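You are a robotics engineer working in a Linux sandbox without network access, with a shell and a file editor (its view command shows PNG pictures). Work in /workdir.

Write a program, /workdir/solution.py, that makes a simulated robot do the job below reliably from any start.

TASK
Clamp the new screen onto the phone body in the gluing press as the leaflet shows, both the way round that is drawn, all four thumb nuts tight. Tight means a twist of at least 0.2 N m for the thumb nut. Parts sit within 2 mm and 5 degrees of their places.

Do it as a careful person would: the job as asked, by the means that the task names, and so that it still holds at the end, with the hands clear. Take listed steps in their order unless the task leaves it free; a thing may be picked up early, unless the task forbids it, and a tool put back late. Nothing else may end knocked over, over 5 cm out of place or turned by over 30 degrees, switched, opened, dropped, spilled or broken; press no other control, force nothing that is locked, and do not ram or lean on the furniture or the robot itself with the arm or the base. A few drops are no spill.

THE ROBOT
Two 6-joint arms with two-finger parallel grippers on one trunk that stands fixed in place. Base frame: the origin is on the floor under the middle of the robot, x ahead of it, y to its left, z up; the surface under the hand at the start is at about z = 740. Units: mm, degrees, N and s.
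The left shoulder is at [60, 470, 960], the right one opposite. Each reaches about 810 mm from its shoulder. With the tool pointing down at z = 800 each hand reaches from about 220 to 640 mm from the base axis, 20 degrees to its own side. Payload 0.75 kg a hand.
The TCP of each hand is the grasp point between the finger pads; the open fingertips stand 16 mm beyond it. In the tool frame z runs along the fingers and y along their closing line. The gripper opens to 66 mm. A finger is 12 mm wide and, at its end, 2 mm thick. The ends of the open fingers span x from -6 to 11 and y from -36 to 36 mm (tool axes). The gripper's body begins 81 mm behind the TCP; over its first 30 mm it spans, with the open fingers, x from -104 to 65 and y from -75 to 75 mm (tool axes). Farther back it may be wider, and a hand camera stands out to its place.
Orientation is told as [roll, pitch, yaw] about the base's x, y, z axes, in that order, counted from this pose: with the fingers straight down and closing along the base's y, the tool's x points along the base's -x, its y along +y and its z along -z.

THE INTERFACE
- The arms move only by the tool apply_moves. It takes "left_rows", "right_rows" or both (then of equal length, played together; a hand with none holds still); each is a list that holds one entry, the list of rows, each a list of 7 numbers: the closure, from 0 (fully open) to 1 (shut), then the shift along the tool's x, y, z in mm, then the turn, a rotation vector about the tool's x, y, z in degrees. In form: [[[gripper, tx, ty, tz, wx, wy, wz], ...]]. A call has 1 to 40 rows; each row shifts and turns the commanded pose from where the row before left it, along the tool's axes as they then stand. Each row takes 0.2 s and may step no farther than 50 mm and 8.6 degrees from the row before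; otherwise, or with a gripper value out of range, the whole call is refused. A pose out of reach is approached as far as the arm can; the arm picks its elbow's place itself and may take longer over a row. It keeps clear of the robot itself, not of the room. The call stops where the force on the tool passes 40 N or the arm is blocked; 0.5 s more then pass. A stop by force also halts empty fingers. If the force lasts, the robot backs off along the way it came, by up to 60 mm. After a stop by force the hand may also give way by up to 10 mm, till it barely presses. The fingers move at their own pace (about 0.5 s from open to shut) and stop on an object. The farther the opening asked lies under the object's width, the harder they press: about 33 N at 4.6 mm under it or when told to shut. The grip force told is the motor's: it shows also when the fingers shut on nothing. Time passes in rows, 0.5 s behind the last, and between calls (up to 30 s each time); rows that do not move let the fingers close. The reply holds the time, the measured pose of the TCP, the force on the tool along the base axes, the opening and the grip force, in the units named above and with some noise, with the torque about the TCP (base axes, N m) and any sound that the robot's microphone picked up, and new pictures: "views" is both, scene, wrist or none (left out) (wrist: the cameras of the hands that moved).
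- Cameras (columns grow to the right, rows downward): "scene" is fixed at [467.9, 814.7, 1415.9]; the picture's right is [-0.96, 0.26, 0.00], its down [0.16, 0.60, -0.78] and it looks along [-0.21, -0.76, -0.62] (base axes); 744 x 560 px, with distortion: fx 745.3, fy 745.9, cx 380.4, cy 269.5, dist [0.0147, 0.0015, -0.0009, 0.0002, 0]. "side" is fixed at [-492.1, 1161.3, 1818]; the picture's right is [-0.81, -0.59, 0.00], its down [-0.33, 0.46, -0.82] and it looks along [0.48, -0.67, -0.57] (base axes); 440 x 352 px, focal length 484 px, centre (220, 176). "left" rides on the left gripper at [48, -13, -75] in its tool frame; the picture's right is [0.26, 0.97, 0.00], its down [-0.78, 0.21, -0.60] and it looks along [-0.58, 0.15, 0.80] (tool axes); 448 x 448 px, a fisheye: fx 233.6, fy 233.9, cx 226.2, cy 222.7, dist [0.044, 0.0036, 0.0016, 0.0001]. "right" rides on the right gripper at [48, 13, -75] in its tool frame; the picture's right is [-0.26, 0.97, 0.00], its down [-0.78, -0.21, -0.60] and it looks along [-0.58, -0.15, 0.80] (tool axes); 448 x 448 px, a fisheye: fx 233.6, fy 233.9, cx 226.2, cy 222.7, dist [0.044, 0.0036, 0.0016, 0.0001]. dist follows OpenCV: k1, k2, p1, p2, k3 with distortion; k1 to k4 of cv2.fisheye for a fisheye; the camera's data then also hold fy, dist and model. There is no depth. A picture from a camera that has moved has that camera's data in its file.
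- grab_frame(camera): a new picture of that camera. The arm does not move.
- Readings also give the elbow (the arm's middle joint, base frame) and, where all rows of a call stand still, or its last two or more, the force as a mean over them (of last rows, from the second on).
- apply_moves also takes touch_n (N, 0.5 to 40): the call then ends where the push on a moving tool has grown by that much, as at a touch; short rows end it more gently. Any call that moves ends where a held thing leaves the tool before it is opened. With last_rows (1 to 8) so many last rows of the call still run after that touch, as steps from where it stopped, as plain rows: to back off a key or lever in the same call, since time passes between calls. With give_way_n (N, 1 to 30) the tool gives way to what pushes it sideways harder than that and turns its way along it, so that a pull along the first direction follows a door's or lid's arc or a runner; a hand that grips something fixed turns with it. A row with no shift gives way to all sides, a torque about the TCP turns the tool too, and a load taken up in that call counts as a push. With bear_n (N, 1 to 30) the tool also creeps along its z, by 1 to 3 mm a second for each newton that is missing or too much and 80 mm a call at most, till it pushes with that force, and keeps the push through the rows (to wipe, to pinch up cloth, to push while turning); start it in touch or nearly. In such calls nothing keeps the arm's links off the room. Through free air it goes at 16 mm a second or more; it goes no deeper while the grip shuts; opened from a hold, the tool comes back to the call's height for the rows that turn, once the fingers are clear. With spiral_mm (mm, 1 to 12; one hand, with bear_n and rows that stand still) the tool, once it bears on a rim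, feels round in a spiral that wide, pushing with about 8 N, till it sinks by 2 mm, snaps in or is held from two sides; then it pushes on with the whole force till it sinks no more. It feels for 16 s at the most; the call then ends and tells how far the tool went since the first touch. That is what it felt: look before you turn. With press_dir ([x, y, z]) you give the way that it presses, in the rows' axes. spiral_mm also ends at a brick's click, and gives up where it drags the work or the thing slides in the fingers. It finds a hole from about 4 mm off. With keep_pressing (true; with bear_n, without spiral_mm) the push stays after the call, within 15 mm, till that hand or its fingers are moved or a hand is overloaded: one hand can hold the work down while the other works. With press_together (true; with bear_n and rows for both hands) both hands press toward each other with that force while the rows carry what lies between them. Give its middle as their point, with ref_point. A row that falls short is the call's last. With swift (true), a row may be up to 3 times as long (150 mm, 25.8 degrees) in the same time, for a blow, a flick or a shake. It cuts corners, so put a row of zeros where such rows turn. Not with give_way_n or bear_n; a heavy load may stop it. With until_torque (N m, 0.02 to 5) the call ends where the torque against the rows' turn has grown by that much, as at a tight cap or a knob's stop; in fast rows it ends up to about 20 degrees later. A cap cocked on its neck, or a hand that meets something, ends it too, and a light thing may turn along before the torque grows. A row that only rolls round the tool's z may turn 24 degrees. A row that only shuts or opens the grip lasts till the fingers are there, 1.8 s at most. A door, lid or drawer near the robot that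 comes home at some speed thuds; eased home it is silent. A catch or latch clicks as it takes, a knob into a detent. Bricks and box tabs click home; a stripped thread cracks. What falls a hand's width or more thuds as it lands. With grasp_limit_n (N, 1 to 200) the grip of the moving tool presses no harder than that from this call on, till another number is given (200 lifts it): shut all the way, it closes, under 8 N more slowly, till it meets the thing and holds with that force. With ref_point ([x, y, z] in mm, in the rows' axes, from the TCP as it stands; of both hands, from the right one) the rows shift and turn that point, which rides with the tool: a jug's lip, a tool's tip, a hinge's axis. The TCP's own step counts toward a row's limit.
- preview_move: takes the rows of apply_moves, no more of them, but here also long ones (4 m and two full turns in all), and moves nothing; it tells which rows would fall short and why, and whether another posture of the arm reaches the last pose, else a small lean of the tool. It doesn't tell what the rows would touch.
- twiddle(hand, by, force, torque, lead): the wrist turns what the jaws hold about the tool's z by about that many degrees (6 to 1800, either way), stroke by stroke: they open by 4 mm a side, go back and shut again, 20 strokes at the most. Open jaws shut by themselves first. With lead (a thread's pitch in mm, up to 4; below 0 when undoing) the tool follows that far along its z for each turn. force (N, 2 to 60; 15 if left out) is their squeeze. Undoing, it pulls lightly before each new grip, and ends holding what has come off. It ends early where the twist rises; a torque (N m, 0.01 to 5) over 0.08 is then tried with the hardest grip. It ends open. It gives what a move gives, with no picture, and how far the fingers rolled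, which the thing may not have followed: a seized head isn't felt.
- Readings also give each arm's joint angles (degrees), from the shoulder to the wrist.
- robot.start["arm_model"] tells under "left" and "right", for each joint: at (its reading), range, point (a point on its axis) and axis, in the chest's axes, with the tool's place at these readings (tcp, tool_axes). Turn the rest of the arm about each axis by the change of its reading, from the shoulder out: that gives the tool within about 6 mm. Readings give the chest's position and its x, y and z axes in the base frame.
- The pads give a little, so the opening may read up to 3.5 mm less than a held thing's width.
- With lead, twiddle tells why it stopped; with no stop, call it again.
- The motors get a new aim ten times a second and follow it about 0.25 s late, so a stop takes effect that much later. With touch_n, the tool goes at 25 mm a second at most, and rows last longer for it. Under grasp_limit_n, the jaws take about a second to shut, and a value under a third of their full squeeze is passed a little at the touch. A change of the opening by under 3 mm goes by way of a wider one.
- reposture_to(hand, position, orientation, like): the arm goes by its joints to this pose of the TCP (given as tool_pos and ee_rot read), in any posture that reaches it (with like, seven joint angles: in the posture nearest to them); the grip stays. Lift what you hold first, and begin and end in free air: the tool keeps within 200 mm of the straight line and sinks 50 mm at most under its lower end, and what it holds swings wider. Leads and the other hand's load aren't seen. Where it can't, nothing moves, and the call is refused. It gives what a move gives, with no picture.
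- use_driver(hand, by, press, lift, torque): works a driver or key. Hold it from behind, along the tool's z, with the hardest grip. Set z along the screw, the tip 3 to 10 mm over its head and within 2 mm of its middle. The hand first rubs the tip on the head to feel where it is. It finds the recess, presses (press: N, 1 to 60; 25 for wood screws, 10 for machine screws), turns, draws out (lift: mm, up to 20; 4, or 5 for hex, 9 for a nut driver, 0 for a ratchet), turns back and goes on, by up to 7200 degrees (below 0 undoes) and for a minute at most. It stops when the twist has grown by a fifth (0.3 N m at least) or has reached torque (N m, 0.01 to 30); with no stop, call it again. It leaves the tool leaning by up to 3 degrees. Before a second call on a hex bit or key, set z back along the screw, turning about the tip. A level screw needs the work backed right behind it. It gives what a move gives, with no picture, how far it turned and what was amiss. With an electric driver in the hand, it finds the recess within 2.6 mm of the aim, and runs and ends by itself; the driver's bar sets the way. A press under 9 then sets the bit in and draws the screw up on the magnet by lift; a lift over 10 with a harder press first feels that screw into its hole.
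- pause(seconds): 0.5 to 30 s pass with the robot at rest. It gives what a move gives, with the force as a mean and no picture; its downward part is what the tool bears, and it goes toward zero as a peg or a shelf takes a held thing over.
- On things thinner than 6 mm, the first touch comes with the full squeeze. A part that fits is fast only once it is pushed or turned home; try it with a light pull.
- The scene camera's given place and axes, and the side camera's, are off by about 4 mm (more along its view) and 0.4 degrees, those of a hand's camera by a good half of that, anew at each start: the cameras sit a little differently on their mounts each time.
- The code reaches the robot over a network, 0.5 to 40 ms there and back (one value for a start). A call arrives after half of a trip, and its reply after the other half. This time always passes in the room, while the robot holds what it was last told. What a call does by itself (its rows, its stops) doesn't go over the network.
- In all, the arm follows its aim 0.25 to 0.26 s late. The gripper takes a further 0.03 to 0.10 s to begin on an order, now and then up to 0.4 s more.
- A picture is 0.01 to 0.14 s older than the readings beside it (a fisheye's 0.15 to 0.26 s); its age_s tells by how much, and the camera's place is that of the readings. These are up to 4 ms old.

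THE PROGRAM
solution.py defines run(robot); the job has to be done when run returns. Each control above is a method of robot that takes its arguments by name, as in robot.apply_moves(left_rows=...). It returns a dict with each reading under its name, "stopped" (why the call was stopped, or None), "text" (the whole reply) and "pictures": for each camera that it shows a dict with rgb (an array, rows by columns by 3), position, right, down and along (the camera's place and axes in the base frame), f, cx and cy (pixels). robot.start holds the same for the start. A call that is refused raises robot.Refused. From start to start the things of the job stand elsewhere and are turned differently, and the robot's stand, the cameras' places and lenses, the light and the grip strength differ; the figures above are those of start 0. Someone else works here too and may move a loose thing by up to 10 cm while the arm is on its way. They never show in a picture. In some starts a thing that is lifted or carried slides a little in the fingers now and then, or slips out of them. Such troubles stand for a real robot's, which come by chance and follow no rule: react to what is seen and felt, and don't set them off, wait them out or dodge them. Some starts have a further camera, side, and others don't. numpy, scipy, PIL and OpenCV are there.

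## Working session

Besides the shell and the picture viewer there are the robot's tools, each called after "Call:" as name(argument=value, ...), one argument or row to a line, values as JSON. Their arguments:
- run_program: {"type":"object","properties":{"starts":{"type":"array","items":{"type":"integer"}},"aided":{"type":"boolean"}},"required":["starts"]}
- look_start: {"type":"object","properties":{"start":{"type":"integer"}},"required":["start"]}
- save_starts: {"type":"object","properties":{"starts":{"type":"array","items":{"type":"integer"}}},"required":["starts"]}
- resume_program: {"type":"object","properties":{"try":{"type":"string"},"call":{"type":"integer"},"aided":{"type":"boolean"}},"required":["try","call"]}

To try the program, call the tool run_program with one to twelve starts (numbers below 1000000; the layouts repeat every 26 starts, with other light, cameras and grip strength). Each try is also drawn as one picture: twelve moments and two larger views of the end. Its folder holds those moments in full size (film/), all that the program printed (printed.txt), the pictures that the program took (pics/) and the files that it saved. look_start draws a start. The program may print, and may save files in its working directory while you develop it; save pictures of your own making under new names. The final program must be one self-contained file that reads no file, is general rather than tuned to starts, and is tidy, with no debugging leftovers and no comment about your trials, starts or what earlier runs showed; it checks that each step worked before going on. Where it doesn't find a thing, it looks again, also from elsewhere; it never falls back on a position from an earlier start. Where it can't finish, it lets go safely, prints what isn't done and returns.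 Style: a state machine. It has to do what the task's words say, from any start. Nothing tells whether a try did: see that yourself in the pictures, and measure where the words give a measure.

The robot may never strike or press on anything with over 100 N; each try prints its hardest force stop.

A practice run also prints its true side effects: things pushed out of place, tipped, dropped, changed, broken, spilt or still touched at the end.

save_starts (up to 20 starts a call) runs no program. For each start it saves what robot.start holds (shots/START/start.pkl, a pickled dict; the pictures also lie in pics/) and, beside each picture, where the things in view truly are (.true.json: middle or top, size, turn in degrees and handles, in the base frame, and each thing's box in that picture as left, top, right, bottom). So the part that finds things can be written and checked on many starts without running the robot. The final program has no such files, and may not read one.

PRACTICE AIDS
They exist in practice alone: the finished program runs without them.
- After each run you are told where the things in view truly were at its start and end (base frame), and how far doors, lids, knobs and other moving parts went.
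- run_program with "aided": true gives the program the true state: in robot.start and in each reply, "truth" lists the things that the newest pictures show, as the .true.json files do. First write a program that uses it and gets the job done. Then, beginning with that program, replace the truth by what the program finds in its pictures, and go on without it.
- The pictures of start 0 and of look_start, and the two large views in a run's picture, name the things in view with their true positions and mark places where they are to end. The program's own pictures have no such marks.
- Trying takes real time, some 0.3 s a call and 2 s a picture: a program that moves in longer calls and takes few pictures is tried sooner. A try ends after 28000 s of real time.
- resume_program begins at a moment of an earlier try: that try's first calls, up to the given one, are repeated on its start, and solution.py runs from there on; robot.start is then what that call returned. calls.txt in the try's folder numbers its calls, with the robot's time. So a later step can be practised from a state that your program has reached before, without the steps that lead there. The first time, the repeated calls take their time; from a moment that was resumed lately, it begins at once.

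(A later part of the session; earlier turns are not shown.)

```bash
cd /workdir && wc -l src/* && cat build.sh && cat src/a_geometry.py src/b_view.py src/c_shapes.py
```

```text
  199 src/a_geometry.py
  205 src/b_view.py
   92 src/c_shapes.py
   93 src/d_world.py
  156 src/e_kinds.py
  228 src/f_find.py
  201 src/g_arm.py
  125 src/h_plan.py
  538 src/i_job.py
 1837 total
#!/bin/bash
# build.sh [experiment files]: dev build; build.sh final: strips dev lines
cd /workdir
if [ "$1" = final ]; then cat src/[a-z]_*.py | grep -v '# DEV' > solution.py
else (cat src/[a-z]_*.py; echo; echo "_ALL_STEPS = STEPS"; [ -n "$1" ] && cat "$@"; cat dev.py) > solution.py; fi
python -m pyflakes solution.py 2>/dev/null; python -c "import ast;ast.parse(open('solution.py').read())"
"""Clamp the new screen onto the phone body in the gluing press.

Units are mm and radians.  A pose is a 4x4 matrix; a small motion is a
6-vector (shift, turn) in the frame that it moves.
"""
import contextlib
import copy
import functools
import itertools
from dataclasses import dataclass, replace

import cv2
import numpy as np
from scipy.optimize import linear_sum_assignment
from scipy.spatial import ConvexHull
from scipy.spatial.transform import Rotation

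cv2.setNumThreads(1)

DEG = np.pi / 180
TABLE = 740.0
UP = np.array([0.0, 0.0, 1.0])


class Trouble(Exception):
    """A step did not work; it may be tried again."""


# ---------------------------------------------------------------- rigid motions

def rx(a):
    c, s = np.cos(a), np.sin(a)
    return np.array([[1, 0, 0], [0, c, -s], [0, s, c]])


def ry(a):
    c, s = np.cos(a), np.sin(a)
    return np.array([[c, 0, s], [0, 1, 0], [-s, 0, c]])


def rz(a):
    c, s = np.cos(a), np.sin(a)
    return np.array([[c, -s, 0], [s, c, 0], [0, 0, 1]])


def unit(v):
    v = np.asarray(v, float)
    return v / (np.linalg.norm(v, axis=-1, keepdims=True) + 1e-12)


def pose(R=None, p=(0, 0, 0)):
    T = np.eye(4)
    if R is not None:
        T[:3, :3] = R
    T[:3, 3] = p
    return T


def shifted(T, d):
    """The pose moved by d along the world's axes."""
    return pose(T[:3, :3], T[:3, 3] + d)


def inv(T):
    return pose(T[:3, :3].T, -T[:3, :3].T @ T[:3, 3])


def carry(T, points):
    return np.asarray(points, float) @ T[:3, :3].T + T[:3, 3]


def turn(v):
    return cv2.Rodrigues(np.array(v, float))[0]


def turn_vector(R):
    return Rotation.from_matrix(R).as_rotvec()


def turn_onto(a, b):
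    """The shortest turn that takes the direction a to b."""
    axis = np.cross(a, b)
    return turn(unit(axis) * np.arctan2(np.linalg.norm(axis), np.dot(a, b)))


def motion(x):
    return pose(turn(x[3:]), x[:3])


def motion_of(T):
    return np.r_[T[:3, 3], turn_vector(T[:3, :3])]


def adjoint(T):
    R = T[:3, :3]
    A = np.zeros((6, 6))
    A[:3, :3] = A[3:, 3:] = R
    A[:3, 3:] = np.cross(T[:3, 3], R.T).T
    return A


def yaw_of(T):
    return np.arctan2(T[1, 0], T[0, 0])


def lean_of(T):
    """The angle between a pose's z axis and the vertical line."""
    return np.arccos(np.minimum(1.0, np.abs(T[..., 2, 2])))


def wrap(a, period=2 * np.pi):
    return (a + period / 2) % period - period / 2


def spread(*sigmas):
    """A covariance from three deviations in mm and three in degrees."""
    return np.diag(np.array(sigmas, float) * [1, 1, 1, DEG, DEG, DEG]) ** 2


def apart(a, b):
    """The horizontal distance between two poses."""
    return np.hypot(*(a[:2, 3] - b[:2, 3]))


# ---------------------------------------------------------------- the robot's build

HANDS = ("left", "right")
SHOULDER = {"left": np.array([60.0, 470.0, 960.0]), "right": np.array([60.0, -470.0, 960.0])}
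UPPER_ARM, FOREARM, HAND = np.array([59.55, 0.0, 300.0]), 300.0, 199.75
DOWN = np.diag([-1.0, 1.0, -1.0])
WIDE = 66.0
REACH = 598.0
TIP = np.array([2.5, 0.0, 16.4])


def forward(side, q):
    """The tool's pose at these joint angles, and its Jacobian in the tool's frame."""
    R1 = rz(q[0])
    R2 = R1 @ ry(q[1])
    R3 = R2 @ ry(q[2])
    R4 = R3 @ rz(q[3])
    R5 = R4 @ ry(q[4])
    R6 = R5 @ rz(q[5])
    shoulder = SHOULDER[side]
    elbow = shoulder + R2 @ UPPER_ARM
    wrist = elbow + R3[:, 2] * FOREARM
    tcp = wrist + R6[:, 2] * HAND
    axes = np.array([UP, R1[:, 1], R1[:, 1], R3[:, 2], R4[:, 1], R5[:, 2]])
    levers = tcp - np.array([shoulder, shoulder, elbow, wrist, wrist, wrist])
    return pose(R6, tcp), np.vstack([(np.cross(axes, levers) @ R6).T, (axes @ R6).T])


def stretch(side, T):
    """How far the wrist is from the shoulder at this tool pose (or these poses)."""
    return np.linalg.norm(T[..., :3, 3] - T[..., :3, 2] * HAND - SHOULDER[side], axis=-1)


def joints(side, T):
    """The elbow-up joint angles for a tool pose (or for several)."""
    x, y, z = np.moveaxis(T[..., :3, 3] - T[..., :3, 2] * HAND - SHOULDER[side], -1, 0)
    upper, crank = np.linalg.norm(UPPER_ARM), np.arctan2(UPPER_ARM[0], UPPER_ARM[2])
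    bend = np.arccos(np.clip((x * x + y * y + z * z - upper ** 2 - FOREARM ** 2) / (2 * upper * FOREARM), -1, 1))
    swing = np.arctan2(y, x)
    shoulder = (np.arctan2(np.hypot(x, y), z) - crank
                - np.arctan2(FOREARM * np.sin(bend), upper + FOREARM * np.cos(bend)))
    pitch = shoulder + bend + crank
    along = np.stack([np.cos(swing) * np.sin(pitch), np.sin(swing) * np.sin(pitch), np.cos(pitch)], -1)
    across = np.stack([-np.sin(swing), np.cos(swing), 0 * swing], -1)
    M = np.stack([np.cross(across, along), across, along], -2) @ T[..., :3, :3]
    return np.stack([swing, shoulder, bend + crank, np.arctan2(M[..., 1, 2], M[..., 0, 2]),
                     np.arccos(np.clip(M[..., 2, 2], -1, 1)), np.arctan2(M[..., 2, 1], -M[..., 2, 0])], -1)


def within_reach(side, T, reach=REACH):
    """The pose, drawn level toward the shoulder as far as the arm needs."""
    w = T[:3, 3] - T[:3, 2] * HAND - SHOULDER[side]
    over = np.hypot(*w[:2]) - np.sqrt(reach ** 2 - w[2] ** 2)
    return shifted(T, -max(over, 0.0) * unit(w * (1, 1, 0)))


def hand_at(x, y, z, lean=0.0):
    """A tool pose with the fingers down, tipped forward by lean degrees."""
    return pose(ry(-lean * DEG) @ DOWN, (x, y, z))


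def nominal_mount(side):
    """The hand camera's pose in the tool's frame, as built."""
    s = 1 if side == "right" else -1
    return pose(rz((90 + s * 14.83) * DEG) @ rx(-36.6 * DEG), (47.65, s * 12.65, -75.0))


def read_pose(side, reply):
    """The tool's pose by the motors; a picture's axes tell its turn more finely."""
    R = Rotation.from_euler("xyz", reply[side + "_ee_rot"], degrees=True).as_matrix() @ DOWN
    picture = reply["pictures"].get(side)
    if picture is not None:
        axes = np.array([picture["right"], picture["down"], picture["along"]]).T
        R = Rotation.from_matrix(axes @ nominal_mount(side)[:3, :3].T).as_matrix()
    return pose(R, reply[side + "_tool_pos"])


# ---------------------------------------------------------------- pictures

def ring(radius, z, n=24, centre=(0, 0)):
    a = (np.arange(n) + 0.5) * 2 * np.pi / n
    return np.c_[centre[0] + radius * np.cos(a), centre[1] + radius * np.sin(a), np.full(n, float(z))]


# One finger as convex pieces in the tool's frame, y counted from its gripping face.
FINGER_PIECES = (
    np.array([(-2, 0, 16.3), (7, 0, 16.8), (7.5, 2.4, 16.8), (-2, 2.2, 16.3), (9.2, 4.7, 12), (15.7, 18.1, -20),
              (17, 22, -36), (17, 5, -36), (-27, 6.6, -55), (-27, 26, -55)]),
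    np.array([(x, y, z) for x, z, _ in ring(10, 0, 10, (17.5, -45)) for y in (4.5, 28)]),
    np.array([(x, y, z) for x, z in ((-24, -54), (20, -50), (20, -74), (-24, -74)) for y in (5.5, 27)]),
)


def fingers(opening):
    return [(piece + (0, opening / 2, 0)) * (1, s, 1) for piece in FINGER_PIECES for s in (1, -1)]


def grown(image, by):
    """An image with its high values spread by so many pixels, or its low ones if by is negative."""
    disc = cv2.getStructuringElement(cv2.MORPH_ELLIPSE, (2 * abs(by) + 1,) * 2)
    return (cv2.dilate if by > 0 else cv2.erode)(image, disc)


def lattice(reach, gap, heights=(0,)):
    steps = np.arange(-(reach // gap), reach // gap + 1) * gap
    return np.array(list(itertools.product(steps, steps, heights)))


@functools.lru_cache(4)
def fisheye_rays(shape, fx, fy, cx, cy, d):
    """The direction that each pixel looks in."""
    x, y = np.meshgrid((np.arange(shape[1]) - cx) / fx, (np.arange(shape[0]) - cy) / fy)
    t = r = np.hypot(x, y) + 1e-9
    for _ in range(6):
        s = t * t
        t = r / (1 + s * (d[0] + s * (d[1] + s * (d[2] + s * d[3]))))
    return np.dstack([x / r * np.sin(t), y / r * np.sin(t), np.cos(t)])


def colours(rgb):
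    """Lightness, green against red and green against blue; shadows leave the last two alone."""
    r, g, b = cv2.split(rgb)
    return cv2.merge([(r + 2 * g + b - 24) / 10.2, 100 * np.log(g / r), 100 * np.log(g / b)])


@dataclass
class Edges:
    """Points on a thing's edges, the way to the outside there, and the step in colour that way."""
    point: np.ndarray
    along: np.ndarray
    outward: np.ndarray
    step: np.ndarray

    @staticmethod
    def of(point, along, outward, step):
        return Edges(*(np.broadcast_to(np.asarray(v, float), (len(point), 3)) for v in (point, along, outward, step)))

    @staticmethod
    def join(parts):
        return Edges(*(np.concatenate(column) for column in zip(*(vars(p).values() for p in parts))))

    def __getitem__(self, keep):
        return Edges(*(v[keep] for v in vars(self).values()))

    def moved(self, T, step):
        return Edges.of(carry(T, self.point), self.along @ T[:3, :3].T, self.outward @ T[:3, :3].T, step)


@dataclass
class Fit:
    """A thing's pose in a camera's frame, how well it is known, and how well the edges agree."""
    X: np.ndarray
    info: np.ndarray
    share: float
    count: int


class View:
    """One picture of a hand's fisheye camera."""

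    def __init__(self, side, reply):
        self.side = side
        self.lens = reply["pictures"][side]
        self.read = read_pose(side, reply)
        self.opening = reply[side + "_opening"]
        self.either_way = False
        self.rgb = cv2.GaussianBlur(self.lens["rgb"].astype(np.float32), (0, 0), 0.6) + 6
        self.colour = colours(self.rgb)
        self.free = np.zeros(self.colour.shape[:2], np.uint8)
        cv2.circle(self.free, (int(self.lens["cx"]), int(self.lens["cy"])), 256, 1, -1)
        self.free[:2] = self.free[:, :2] = self.free[:, -2:] = self.free[405:] = 0
        self.slopes = [cv2.GaussianBlur(cv2.Sobel(self.colour, cv2.CV_32F, *d) / 8, (0, 0), 1.2) for d in ((1, 0), (0, 1))]

    def project(self, q):
        c, d = self.lens, self.lens["dist"]
        r = np.hypot(q[..., 0], q[..., 1]) + 1e-9
        t = np.arctan2(r, q[..., 2])
        s = t * t
        k = t * (1 + s * (d[0] + s * (d[1] + s * (d[2] + s * d[3])))) / r
        return np.stack([c["f"] * q[..., 0] * k + c["cx"], c["fy"] * q[..., 1] * k + c["cy"]], -1)

    def rays(self):
        c = self.lens
        return fisheye_rays(self.free.shape, c["f"], c["fy"], c["cx"], c["cy"], tuple(c["dist"]))

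    @staticmethod
    def sample(image, uv, mode=cv2.INTER_LINEAR):
        shape = uv.shape[:-1]
        grid = uv.reshape(-1, shape[-1], 2).astype(np.float32)
        return cv2.remap(image, grid, None, mode).reshape(shape + image.shape[2:])

    def outline(self, X, pieces):
        """The pixels that these convex pieces cover."""
        mask = np.zeros_like(self.free)
        for piece in pieces:
            q = carry(X, piece)
            q = np.vstack([q] + [(w * q[:, None] + (1 - w) * q).reshape(-1, 3) for w in (0.25, 0.5)][:2 * (len(q) < 30)])
            q = q[q[:, 2] > 0.25 * np.linalg.norm(q, axis=1)]
            if len(q) > 2:
                hull = cv2.convexHull(np.round(self.project(q) * 16).astype(np.int32))
                cv2.fillConvexPoly(mask, hull, 1, shift=4)
        return mask

    def without(self, X, pieces, margin=2):
        """This view with what the pieces cover left out."""
        view = copy.copy(self)
        view.free = self.free & (1 - grown(self.outline(X, pieces), margin))
        return view

    def normals(self, X, edges):
        """Where the edges' points fall in the picture, and the way to the outside there."""
        q, R = carry(X, edges.point), X[:3, :3]
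        uv = self.project(q)
        t = unit(self.project(q + 0.05 * edges.along @ R.T) - uv)
        n = np.c_[-t[:, 1], t[:, 0]]
        out = self.project(q + 0.05 * edges.outward @ R.T) - uv
        return uv, n * np.where((out * n).sum(1) < 0, -1, 1)[:, None]

    def power(self, slope, step):
        """How well a slope in colour agrees with the step that is looked for."""
        return np.linalg.norm(slope * step, axis=-1) if self.either_way else (slope * step).sum(-1)

    def find_edges(self, uv, n, edges, reach):
        """The likeliest step in colour within reach of each point, across its edge."""
        k = np.arange(-reach - 1.5, reach + 1.51, 0.5)
        t = np.c_[n[:, 1], -n[:, 0]]
        grid = (uv[:, None, None] + n[:, None, None] * k[:, None]
                + t[:, None, None] * np.array([-1.0, 0.0, 1.0])[:, None, None])
        rgb = self.sample(self.rgb, grid, cv2.INTER_CUBIC).mean(1)
        tint = 100 * rgb / np.maximum(rgb.mean(1, keepdims=True), 6)
        colour = np.dstack([rgb @ (1, 2, 1) / 10.2, tint @ (-1, 1, 0), tint @ (0, 1, -1)])
        free = self.sample(self.free, grid[:, 1], cv2.INTER_NEAREST) > 0
        power = self.power((colour[:, 4:] - colour[:, :-4]) / 2, edges.step[:, None])
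        before, here, after, k = power[:, :-2], power[:, 1:-1], power[:, 2:], k[3:-3]
        peak = (here >= after) & (here > before) & (here > 1) & free[:, 4:-2] & free[:, 2:-4]
        merit = peak * np.sqrt(np.abs(here)) * np.exp(-0.5 * (k / (0.8 * reach)) ** 2)
        best = np.arange(len(uv)), merit.argmax(1)
        curve = np.minimum(before[best] - 2 * here[best] + after[best], -1e-6)
        offset = k[best[1]] + 0.25 * (before[best] - after[best]) / curve
        return uv + n * offset[:, None], merit[best] > 0

    def search(self, model, starts, shifts):
        """Of these poses, each moved by these shifts in its own frame, the one whose edges show best."""
        best = -np.inf, starts[0]
        for X in starts:
            edges = model(inv(X)[:3, 3])
            edges = edges[::max(1, len(edges.point) // 80)]
            n = self.normals(X, edges)[1]
            uv = self.project(carry(X, edges.point + shifts[:, None]))
            power = self.power(self.sample(self.slopes[0], uv) * n[:, :1] + self.sample(self.slopes[1], uv) * n[:, 1:], edges.step)
            score = np.where(self.sample(self.free, uv, cv2.INTER_NEAREST), np.clip(power, -0.5, 2), 0.4).mean(1)
            if score.max() > best[0]:
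                best = score.max(), X @ pose(p=shifts[score.argmax()])
        return best[1]

    def fit(self, model, X0, cov, start=None, reaches=(6, 4, 3, 2, 2)):
        """Move a thing from start till its edges lie on the picture's, held back by the belief X0, cov."""
        X = X0 if start is None else start
        prior = np.linalg.inv(cov)
        for reach in reaches:
            edges = model(inv(X)[:3, 3])
            if len(edges.point):
                edges = edges[self.sample(self.free, self.project(carry(X, edges.point)), cv2.INTER_NEAREST) > 0]
            if len(edges.point) < 8:
                return Fit(X0, np.zeros((6, 6)), 0.0, 0)
            uv, n = self.normals(X, edges)
            target, found = self.find_edges(uv, n, edges, reach)
            for width in (0.5, 0.3, 0.25):
                q = carry(X, edges.point)
                uv = self.project(q)
                slope = np.stack([((self.project(q + 0.01 * X[:3, j]) - uv) * n).sum(1) * 100 for j in range(3)], 1)
                J = np.c_[slope, np.cross(edges.point, slope)]
                miss = ((target - uv) * n).sum(1)
                weight = found / (1 + (miss / (reach * width)) ** 2) ** 2
                info = (J.T * weight) @ J
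                X = X @ motion(np.linalg.solve(info + prior, J.T @ (weight * miss) - prior @ motion_of(inv(X0) @ X)))
        agree = found & (np.abs(miss) < 0.8)
        fit = Fit(X, info, agree.mean(), int(agree.sum()))
        self.debug = fit.debug = (uv, agree, miss, edges, n, target, found)  # DEV
        return fit


# ---------------------------------------------------------------- what the things look like

def stations(a, b, gap):
    a, b = np.asarray(a, float), np.asarray(b, float)
    n = max(1, round(np.linalg.norm(b - a) / gap))
    return a + (b - a) * ((np.arange(n) + 0.5) / n)[:, None]


def drawn(corners, gap, step):
    """The edges of a level figure whose corners run anticlockwise."""
    corners = np.asarray(corners, float)
    return Edges.join([Edges.of(stations(a, b, gap), unit(b - a), np.cross(unit(b - a), UP), step)
                       for a, b in zip(corners, np.roll(corners, -1, 0))])


def flat(*figures):
    """A shape whose edges are the same from everywhere."""
    edges = Edges.join(figures)
    return lambda eye: edges


def oblong(length, width, z, radius=0.0, centre=(0, 0)):
    """The corners of a level rectangle, rounded by radius."""
    arc = np.linspace(0, np.pi / 2, 4) if radius else np.zeros(1)
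    return np.array([(centre[0] + sx * (length / 2 - radius) + radius * np.cos(a + k * np.pi / 2),
                      centre[1] + sy * (width / 2 - radius) + radius * np.sin(a + k * np.pi / 2), z)
                     for k, (sx, sy) in enumerate(((1, 1), (-1, 1), (-1, -1), (1, -1))) for a in arc])


def prism(corners, height):
    return np.vstack([corners, corners + height * UP])


def planes_of(piece):
    return np.unique(ConvexHull(piece).equations.round(5), axis=0)


def crossing(planes, points, eye, margin=0.0):
    """How far along the sight from each point to the eye it leaves a convex piece; -inf where it misses it."""
    rate, height = unit(eye - points) @ planes[:, :3].T + 1e-9, points @ planes[:, :3].T + planes[:, 3] - margin
    enter = np.where(rate < 0, -height / rate, -np.inf).max(1)
    leave = np.where(rate > 0, -height / rate, np.inf).min(1)
    return np.where(enter < leave, leave, -np.inf)


class Shape:
    """A thing made of convex pieces, with marks on its top faces; its origin is on its underside."""

    def __init__(self, pieces, gap, step, marks=()):
        self.pieces = [np.asarray(piece, float) for piece in pieces]
        self.marks = list(marks)
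        self.planes = [planes_of(piece) for piece in self.pieces]
        edges, faces, owner = [], [], []
        for k, piece in enumerate(self.pieces):
            hull = ConvexHull(piece)
            for i, neighbours in enumerate(hull.neighbors):
                for corner, j in enumerate(neighbours):
                    n1, n2 = hull.equations[i, :3], hull.equations[j, :3]
                    if i < j and n1 @ n2 < 0.999:
                        a, b = piece[np.delete(hull.simplices[i], corner)]
                        points = stations(a, b, gap)
                        edges.append(Edges.of(points, unit(b - a), unit(n1 + n2), step))
                        faces += [(n1, n2)] * len(points)
                        owner += [k] * len(points)
        self.edges, self.faces, self.owner = Edges.join(edges), np.array(faces), np.array(owner)

    def __call__(self, eye):
        """The outline and the marks as seen from eye."""
        facing = (self.faces * (eye - self.edges.point)[:, None]).sum(2) > 0
        rim = facing[:, 0] != facing[:, 1]
        edges, owner = self.edges[rim], self.owner[rim]
        sight = unit(eye - edges.point)
        beside = edges.point + 0.5 * unit(edges.outward - sight * (sight * edges.outward).sum(1)[:, None])
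        clear = np.ones(len(owner), bool)
        for k, planes in enumerate(self.planes if len(self.planes) > 1 else ()):
            clear &= np.isinf(crossing(planes, beside, eye)) | (owner == k)
        return Edges.join([edges[clear]] + [mark[unit(eye - mark.point)[:, 2] > 0.3] for mark in self.marks])


def finger_outline(opening):
    """The fingers' outline where it stands against the room, in the tool's frame."""
    lines = (((-2.55, 0.34, 13.0), (-25.05, 6.52, -50.0), 2.5, (-1, -1, 0)),
             ((7.0, 0.05, 16.7), (-2.0, -0.05, 16.15), 1.1, (0, -1, 1)),
             ((15.67, 18.14, -20.0), (9.18, 4.67, 12.0), 1.7, (1, 1, 1)))
    parts = []
    for s in (1, -1):
        for a, b, gap, outward in lines:
            a, b = (np.add(v, (0, opening / 2, 0)) * (1, s, 1) for v in (a, b))
            parts.append(Edges.of(stations(a, b, gap), unit(b - a), np.multiply(outward, (1, s, 1)), (0.4, 0, 0)))
    return flat(*parts)
```

```bash
cd /workdir && cat src/d_world.py src/e_kinds.py
```

```text
# ---------------------------------------------------------------- where things are

class World:
    """A Kalman filter over each arm's errors, the press's pose, and the pose of the one thing in question.

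    An arm's error is an offset in each joint, and a small wander of the tool that fades as the arm moves.
    """
    OFFSETS = np.array([0.7, 0.7, 0.7, 2.2, 2.2, 2.2]) * DEG
    WANDER = spread(0.8, 0.8, 0.8, 0.35, 0.35, 0.35)
    SLOT = {"left": slice(0, 12), "right": slice(12, 24), "press": slice(24, 30), "thing": slice(30, 36)}

    def __init__(self):
        self.mount = {side: nominal_mount(side) for side in HANDS}
        self.error = {side: np.zeros(12) for side in HANDS}
        self.last = {side: None for side in HANDS}
        self.pose = {"press": np.eye(4), "thing": np.eye(4)}
        self.cov = np.zeros((36, 36))
        for side in HANDS:
            k = self.SLOT[side].start
            self.cov[k:k + 6, k:k + 6] = np.diag(self.OFFSETS ** 2)
            self.cov[k + 6:k + 12, k + 6:k + 12] = self.WANDER

    def true(self, side, read):
        """Where the tool is when the motors read this pose."""
        return forward(side, joints(side, read) + self.error[side][:6])[0] @ motion(self.error[side][6:])

    def reading(self, side, T):
        """The joint angles that the motors read when the tool is at T."""
        return joints(side, T @ inv(motion(self.error[side][6:]))) - self.error[side][:6]

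    def camera(self, view):
        return self.true(view.side, view.read) @ self.mount[view.side]

    def calibrate(self, view):
        """Find how the camera sits on its mount from the fingers' outline."""
        fit = view.fit(finger_outline(view.opening), inv(nominal_mount(view.side)), spread(2, 2, 2.5, 0.15, 0.15, 0.15),
                       reaches=(12, 8, 5, 3, 2, 2))
        if fit.share > 0.6:
            self.mount[view.side] = inv(fit.X)
        return fit.share > 0.6

    def travel(self, side, read):
        """Let the tool's wander fade over the way that the arm has gone."""
        if self.last[side] is not None:
            step = motion_of(inv(self.last[side]) @ read)
            keep = np.exp(-np.linalg.norm(step[:3]) / 500 - np.linalg.norm(step[3:]) / 1.5 - 0.01)
            k = slice(self.SLOT[side].start + 6, self.SLOT[side].stop)
            self.error[side][6:] *= keep
            self.cov[k] *= keep
            self.cov[:, k] *= keep
            self.cov[k, k] += (1 - keep ** 2) * self.WANDER
        self.last[side] = read

    def suppose(self, slot, T, cov):
        k = self.SLOT[slot]
        self.pose[slot] = T
        self.cov[k] = self.cov[:, k] = 0
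        self.cov[k, k] = cov

    def respin(self, slot, angle):
        """Turn the frame of a round thing about its own axis."""
        k, A = self.SLOT[slot], adjoint(pose(rz(-angle)))
        self.pose[slot] = self.pose[slot] @ pose(rz(angle))
        self.cov[k] = A @ self.cov[k]
        self.cov[:, k] = self.cov[:, k] @ A.T

    def doubt(self, slot, cov):
        self.cov[self.SLOT[slot], self.SLOT[slot]] += cov

    def expect(self, view, slot):
        """A thing's pose in the camera's frame, its covariance, and its derivative by the state."""
        side = view.side
        tool = self.true(side, view.read)
        back = -adjoint(inv(self.pose[slot]) @ tool)
        H = np.zeros((6, 36))
        H[:, self.SLOT[side]] = np.hstack([back @ forward(side, joints(side, view.read))[1], back])
        H[:, self.SLOT[slot]] = np.eye(6)
        X = inv(tool @ self.mount[side]) @ self.pose[slot]
        return X, H @ self.cov @ H.T + spread(0.1, 0.1, 0.15, 0.04, 0.04, 0.04), H

    def absorb(self, view, slot, fit):
        X0, S, H = self.expect(view, slot)
        Si = np.linalg.inv(S)
        gain = self.cov @ H.T @ Si
        change = gain @ motion_of(inv(X0) @ fit.X)
        self.cov = self.cov - gain @ (S - np.linalg.inv(fit.info + Si)) @ gain.T
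        self.cov = (self.cov + self.cov.T) / 2
        for side in HANDS:
            self.error[side] = self.error[side] + change[self.SLOT[side]]
        for name in self.pose:
            self.pose[name] = self.pose[name] @ motion(change[self.SLOT[name]])


# ---------------------------------------------------------------- the things of the job

@dataclass(eq=False)
class Kind:
    """A kind of thing: its looks, the coloured patch that gives it away, and how it is gripped."""
    name: str
    shapes: tuple
    tint: str
    area: tuple             # the patch's least and greatest area
    period: float           # the turn after which the thing looks the same; 0 if it is round
    rest: float             # the likeliest height of its underside
    gate: float = 0.0       # the height in the press at which it meets what guides it
    grips: tuple = ()       # x, y and the tool's yaw (degrees) in the thing's frame, the width, and a cost
    band: tuple = (0, 0)    # the heights on the thing between which the fingertips hold it
    squeeze: float = 200.0  # the hardest that the fingers may press it (N)
    pieces: list = None
    patch: list = None

    def __post_init__(self):
        self.pieces = self.pieces or [piece for shape in self.shapes for piece in shape.pieces]
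        self.patch = self.patch or self.pieces
        self.corners = np.vstack(self.pieces)
        self.mark = np.vstack(self.patch).mean(0)
        self.radius = np.hypot(*self.corners[:, :2].T).max()
        self.small = self.radius < 30

    def __call__(self, eye):
        return Edges.join([shape(eye) for shape in self.shapes])

    def alike(self):
        """The turns that leave the thing as it was."""
        return [pose(rz(a)) for a in np.arange(0, 2 * np.pi - 0.01, self.period or 15 * DEG)]


def arrow(tip, foot, half, z):
    return np.array([(tip, 0, z), (foot, -half, z), (foot, half, z)], float)


def across(width, spots=(0, -14, 14, -26, 26)):
    return tuple((x, 0, yaw, width, abs(x) / 7) for x in spots for yaw in (0, 180))


def all_round(width, diagonal=0):
    """Grips of a round thing; the diagonal ones cost more if it rests on a square post."""
    return tuple((0, 0, yaw, width, diagonal * (20 < yaw % 90 < 70)) for yaw in range(0, 360, 15))


QUARTERS = ((1, 1), (-1, 1), (-1, -1), (1, -1))
STUDS = [(92.0 * sx, 34.3 * sy) for sx, sy in QUARTERS]
BASE_TOP, PIN_TOP, BLOCK_TOP, STUD_TOP = 14.0, 22.5, 30.8, 54.7
POSTS = [prism(ring(r, BASE_TOP, 8, stud), top - BASE_TOP) for stud in STUDS for r, top in ((6.5, 34), (4, STUD_TOP))]
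STUD_ENDS = [prism(ring(4, 46, 8, stud), STUD_TOP - 46) for stud in STUDS]
NUT_WIDTH, PITCH = 26.5, 1.25
BASE_ARROW, SCREEN_ARROW = arrow(-106.6, -84, 13.25, BASE_TOP), arrow(-46.7, -30.1, 10.05, 3)
BASE_RIM, BASE_MARK = drawn(oblong(220, 110, BASE_TOP), 2.5, (0, 0.6, 0)), drawn(BASE_ARROW, 1.5, (0, 0.15, 0))
LEG = np.array([(x, y, z) for x, z in ((0, 0), (13.1, 0), (13.1, 16.8), (1.7, 16.8), (0, 14.6)) for y in (-16, 13.1)])
BOARD = oblong(31.9, 46.9, 8, centre=(-41.3, 0))
HANDLE = prism(oblong(68, 15, 8), 23.5)
WASHER_RIM, WASHER_HOLE = drawn(ring(10, 3.8, 32), 2, (-0.25, 0.3, -0.1)), drawn(ring(4.4, 3.8, 16), 2, (0.25, -0.3, 0.1))

PRESS = Kind(
    "press", (flat(BASE_RIM, BASE_MARK),), "orange", (60, 520), 2 * np.pi, TABLE,
    pieces=[prism(oblong(220, 110, 0), BASE_TOP)] + POSTS, patch=[BASE_ARROW])
BLOCK = Kind(
    "corner block", (Shape([LEG, LEG[:, [1, 0, 2]]], 1.2, (0.5, 0, 0),
                           [drawn(ring(2.7, 16.8, 12, hole), 2, (0.6, 0, 0)) for hole in ((8, -8), (-8, 8))]),),
    "black", (330, 1700), 2 * np.pi, 744, PIN_TOP, band=(4, 16.8),
    grips=tuple((x, y, yaw + flip, width, 0) for flip in (0, 180) for x, y, yaw, width in (
        (6.55, -1.45, 0, 29.1), (-1.45, 6.55, 90, 29.1), (6.55, -10, 90, 13.1), (-10, 6.55, 0, 13.1))))
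PAD = Kind(
    "silicone pad", (Shape([prism(oblong(126.4, 58.3, 0, 3.5), 5)], 2.5, (0, 0.1, -0.05)),),
    "red", (3000, 11000), np.pi, 751, BLOCK_TOP, across(58), (0.5, 5))
BODY = Kind(
    "phone body", (Shape([prism(oblong(126.8, 58.4, 0, 5), 8)], 2.5, (0, 0.12, -0.1),
                         [drawn(BOARD, 2.5, (0, -0.15, 0)), drawn(oblong(60.5, 45.1, 8, centre=(9.05, 0)), 2.5, (0.4, 0, 0)),
                          drawn(oblong(13.8, 46.9, 8, centre=(50.4, 0)), 2.5, (0.4, 0, 0))]),),
    "green", (500, 2000), 2 * np.pi, 751, BLOCK_TOP, across(58), (1.5, 8), patch=[BOARD])
SCREEN = Kind(
    "screen", (Shape([prism(oblong(126, 58.1, 0, 5.5), 3)], 2.5, (-0.2, 0, 0),
                     [drawn(oblong(98.9, 52.3, 3, centre=(0.8, 0)), 2.5, (0.15, 0, 0)),
                      drawn(SCREEN_ARROW, 1.5, (-0.2, 0.05, 0))]),),
    "orange", (60, 350), 2 * np.pi, 751, BLOCK_TOP, across(58), (-0.7, 3), patch=[SCREEN_ARROW])
PLATE = Kind(
    "pressure plate", (Shape([prism(oblong(212, 94, 0), 8)], 3, (0.3, -1.0, 0),
                             [drawn(ring(4.6, 8, 10, stud), 3, (-0.3, 1.0, 0)) for stud in STUDS]),
                       Shape([HANDLE], 2, (0.3, 0, 0))),
    "black", (750, 4500), np.pi, 741, STUD_TOP, across(15, (0,)), (13, 31.5), patch=[HANDLE])
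WASHER = Kind(
    "washer", (flat(WASHER_RIM, WASHER_HOLE),),
    "white", (150, 520), 0, 749, STUD_TOP, all_round(20, 3), (-1.5, 3.8), 14, pieces=[prism(ring(10, 0), 3.8)])
NUT = Kind(
    "thumb nut", (Shape([prism(ring(13.25, 6), 8.2), prism(ring(7.3, 0, 16), 6)], 1.7, (0, 0.1, -0.1),
                        [drawn(ring(4.3, 14.2, 16), 2, (0.3, 0, 0))]),),
    "brass", (280, 1100), 0, 743, STUD_TOP, all_round(NUT_WIDTH), (3.5, 14.2))
PARTS = (BLOCK, PAD, BODY, SCREEN, PLATE, WASHER, NUT)


def washer_in_shade(eye):
    """All of a washer's edges that show; between the fingers it may be lighter or darker than its ground."""
    rim, hole = (edges.moved(pose(p=(0, 0, -3.8)), 0) for edges in (WASHER_RIM, WASHER_HOLE))
    sight = hole.point + (eye - hole.point) * 3.8 / eye[2]
    return Edges.join([WASHER_RIM, WASHER_HOLE, rim[((eye - rim.point) * rim.outward).sum(1) > 15],
                       hole[np.hypot(*sight[:, :2].T) < 3.9]]).moved(np.eye(4), (0.35, 0.45, 0.2))


@dataclass(eq=False)
class Thing:
    """A loose part in the room's frame, or a part's place in the press's frame."""
    kind: Kind
    pose: np.ndarray
    merit: float = 0.0
    fallen: bool = False


# The leaflet's steps, each with its places in the press, whose arrow points along -x.
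STEPS = (
    [Thing(BLOCK, pose(rz(k * np.pi / 2), (63.4 * sx, 29.4 * sy, BASE_TOP))) for k, (sx, sy) in enumerate(QUARTERS)],
    [Thing(PAD, pose(p=(0, 0, BASE_TOP)))],
    [Thing(BODY, pose(p=(0, 0, 19)))],
    [Thing(SCREEN, pose(p=(0, 0, 27)))],
    [Thing(PAD, pose(p=(0, 0, 30)))],
    [Thing(PLATE, pose(p=(0, 0, 35)))],
    [Thing(WASHER, pose(p=(*stud, 43))) for stud in STUDS],
    [Thing(NUT, pose(p=(*stud, 47))) for stud in STUDS],
)


# What shows of the parts once the plate is on: edges as seen from an eye, and their step in colour.
UNDER_GLASS = {
    BLOCK: [(Shape(BLOCK.pieces, 5, 0), (0.9, 0, 0))],
    PAD: [(flat(drawn(oblong(126.4, 58.3, 5), 5, 0)), (0, 0.45, 0))],
    PLATE: [(flat(drawn(oblong(212, 94, 8), 5, 0)), (0, -0.8, 0)), (Shape([HANDLE], 4, 0), (0.3, 0, 0))],
    WASHER: [(flat(WASHER_RIM[::2]), (0, 0.55, 0))],
}


def assembly(placed, glass):
    """The press with these parts in it, and with the plate over it at the pose glass, or None."""
    solids = [(None, planes_of(post)) for post in POSTS]
    solids += [(t, planes_of(carry(t.pose, piece))) for t in placed for piece in (t.kind.patch if t.kind is PLATE else t.kind.pieces)]
    pane = None if glass is None else planes_of(carry(glass, PLATE.pieces[0]))

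    def edges(eye):
        parts = [(None, BASE_RIM), (None, BASE_MARK)]
        if pane is not None:
            bare, dimmed = (crossing(pane, BASE_RIM.point, eye, margin) for margin in (1.5, -1.5))
            parts = [(None, BASE_RIM[bare < 0]), (None, BASE_RIM[dimmed > 0].moved(np.eye(4), (0, 1.2, 0))),
                     (None, BASE_MARK.moved(np.eye(4), (0, 0.35, 0)))]
            parts += [(t, shape(carry(inv(t.pose), eye)).moved(t.pose, step))
                      for t in placed for shape, step in UNDER_GLASS.get(t.kind, ())]
        return Edges.join([part[np.all([crossing(planes, part.point, eye, 1.0) < 3.5 for t, planes in solids
                                        if t is None or t is not owner], 0)] for owner, part in parts])

    return replace(PRESS, shapes=(edges,))
```

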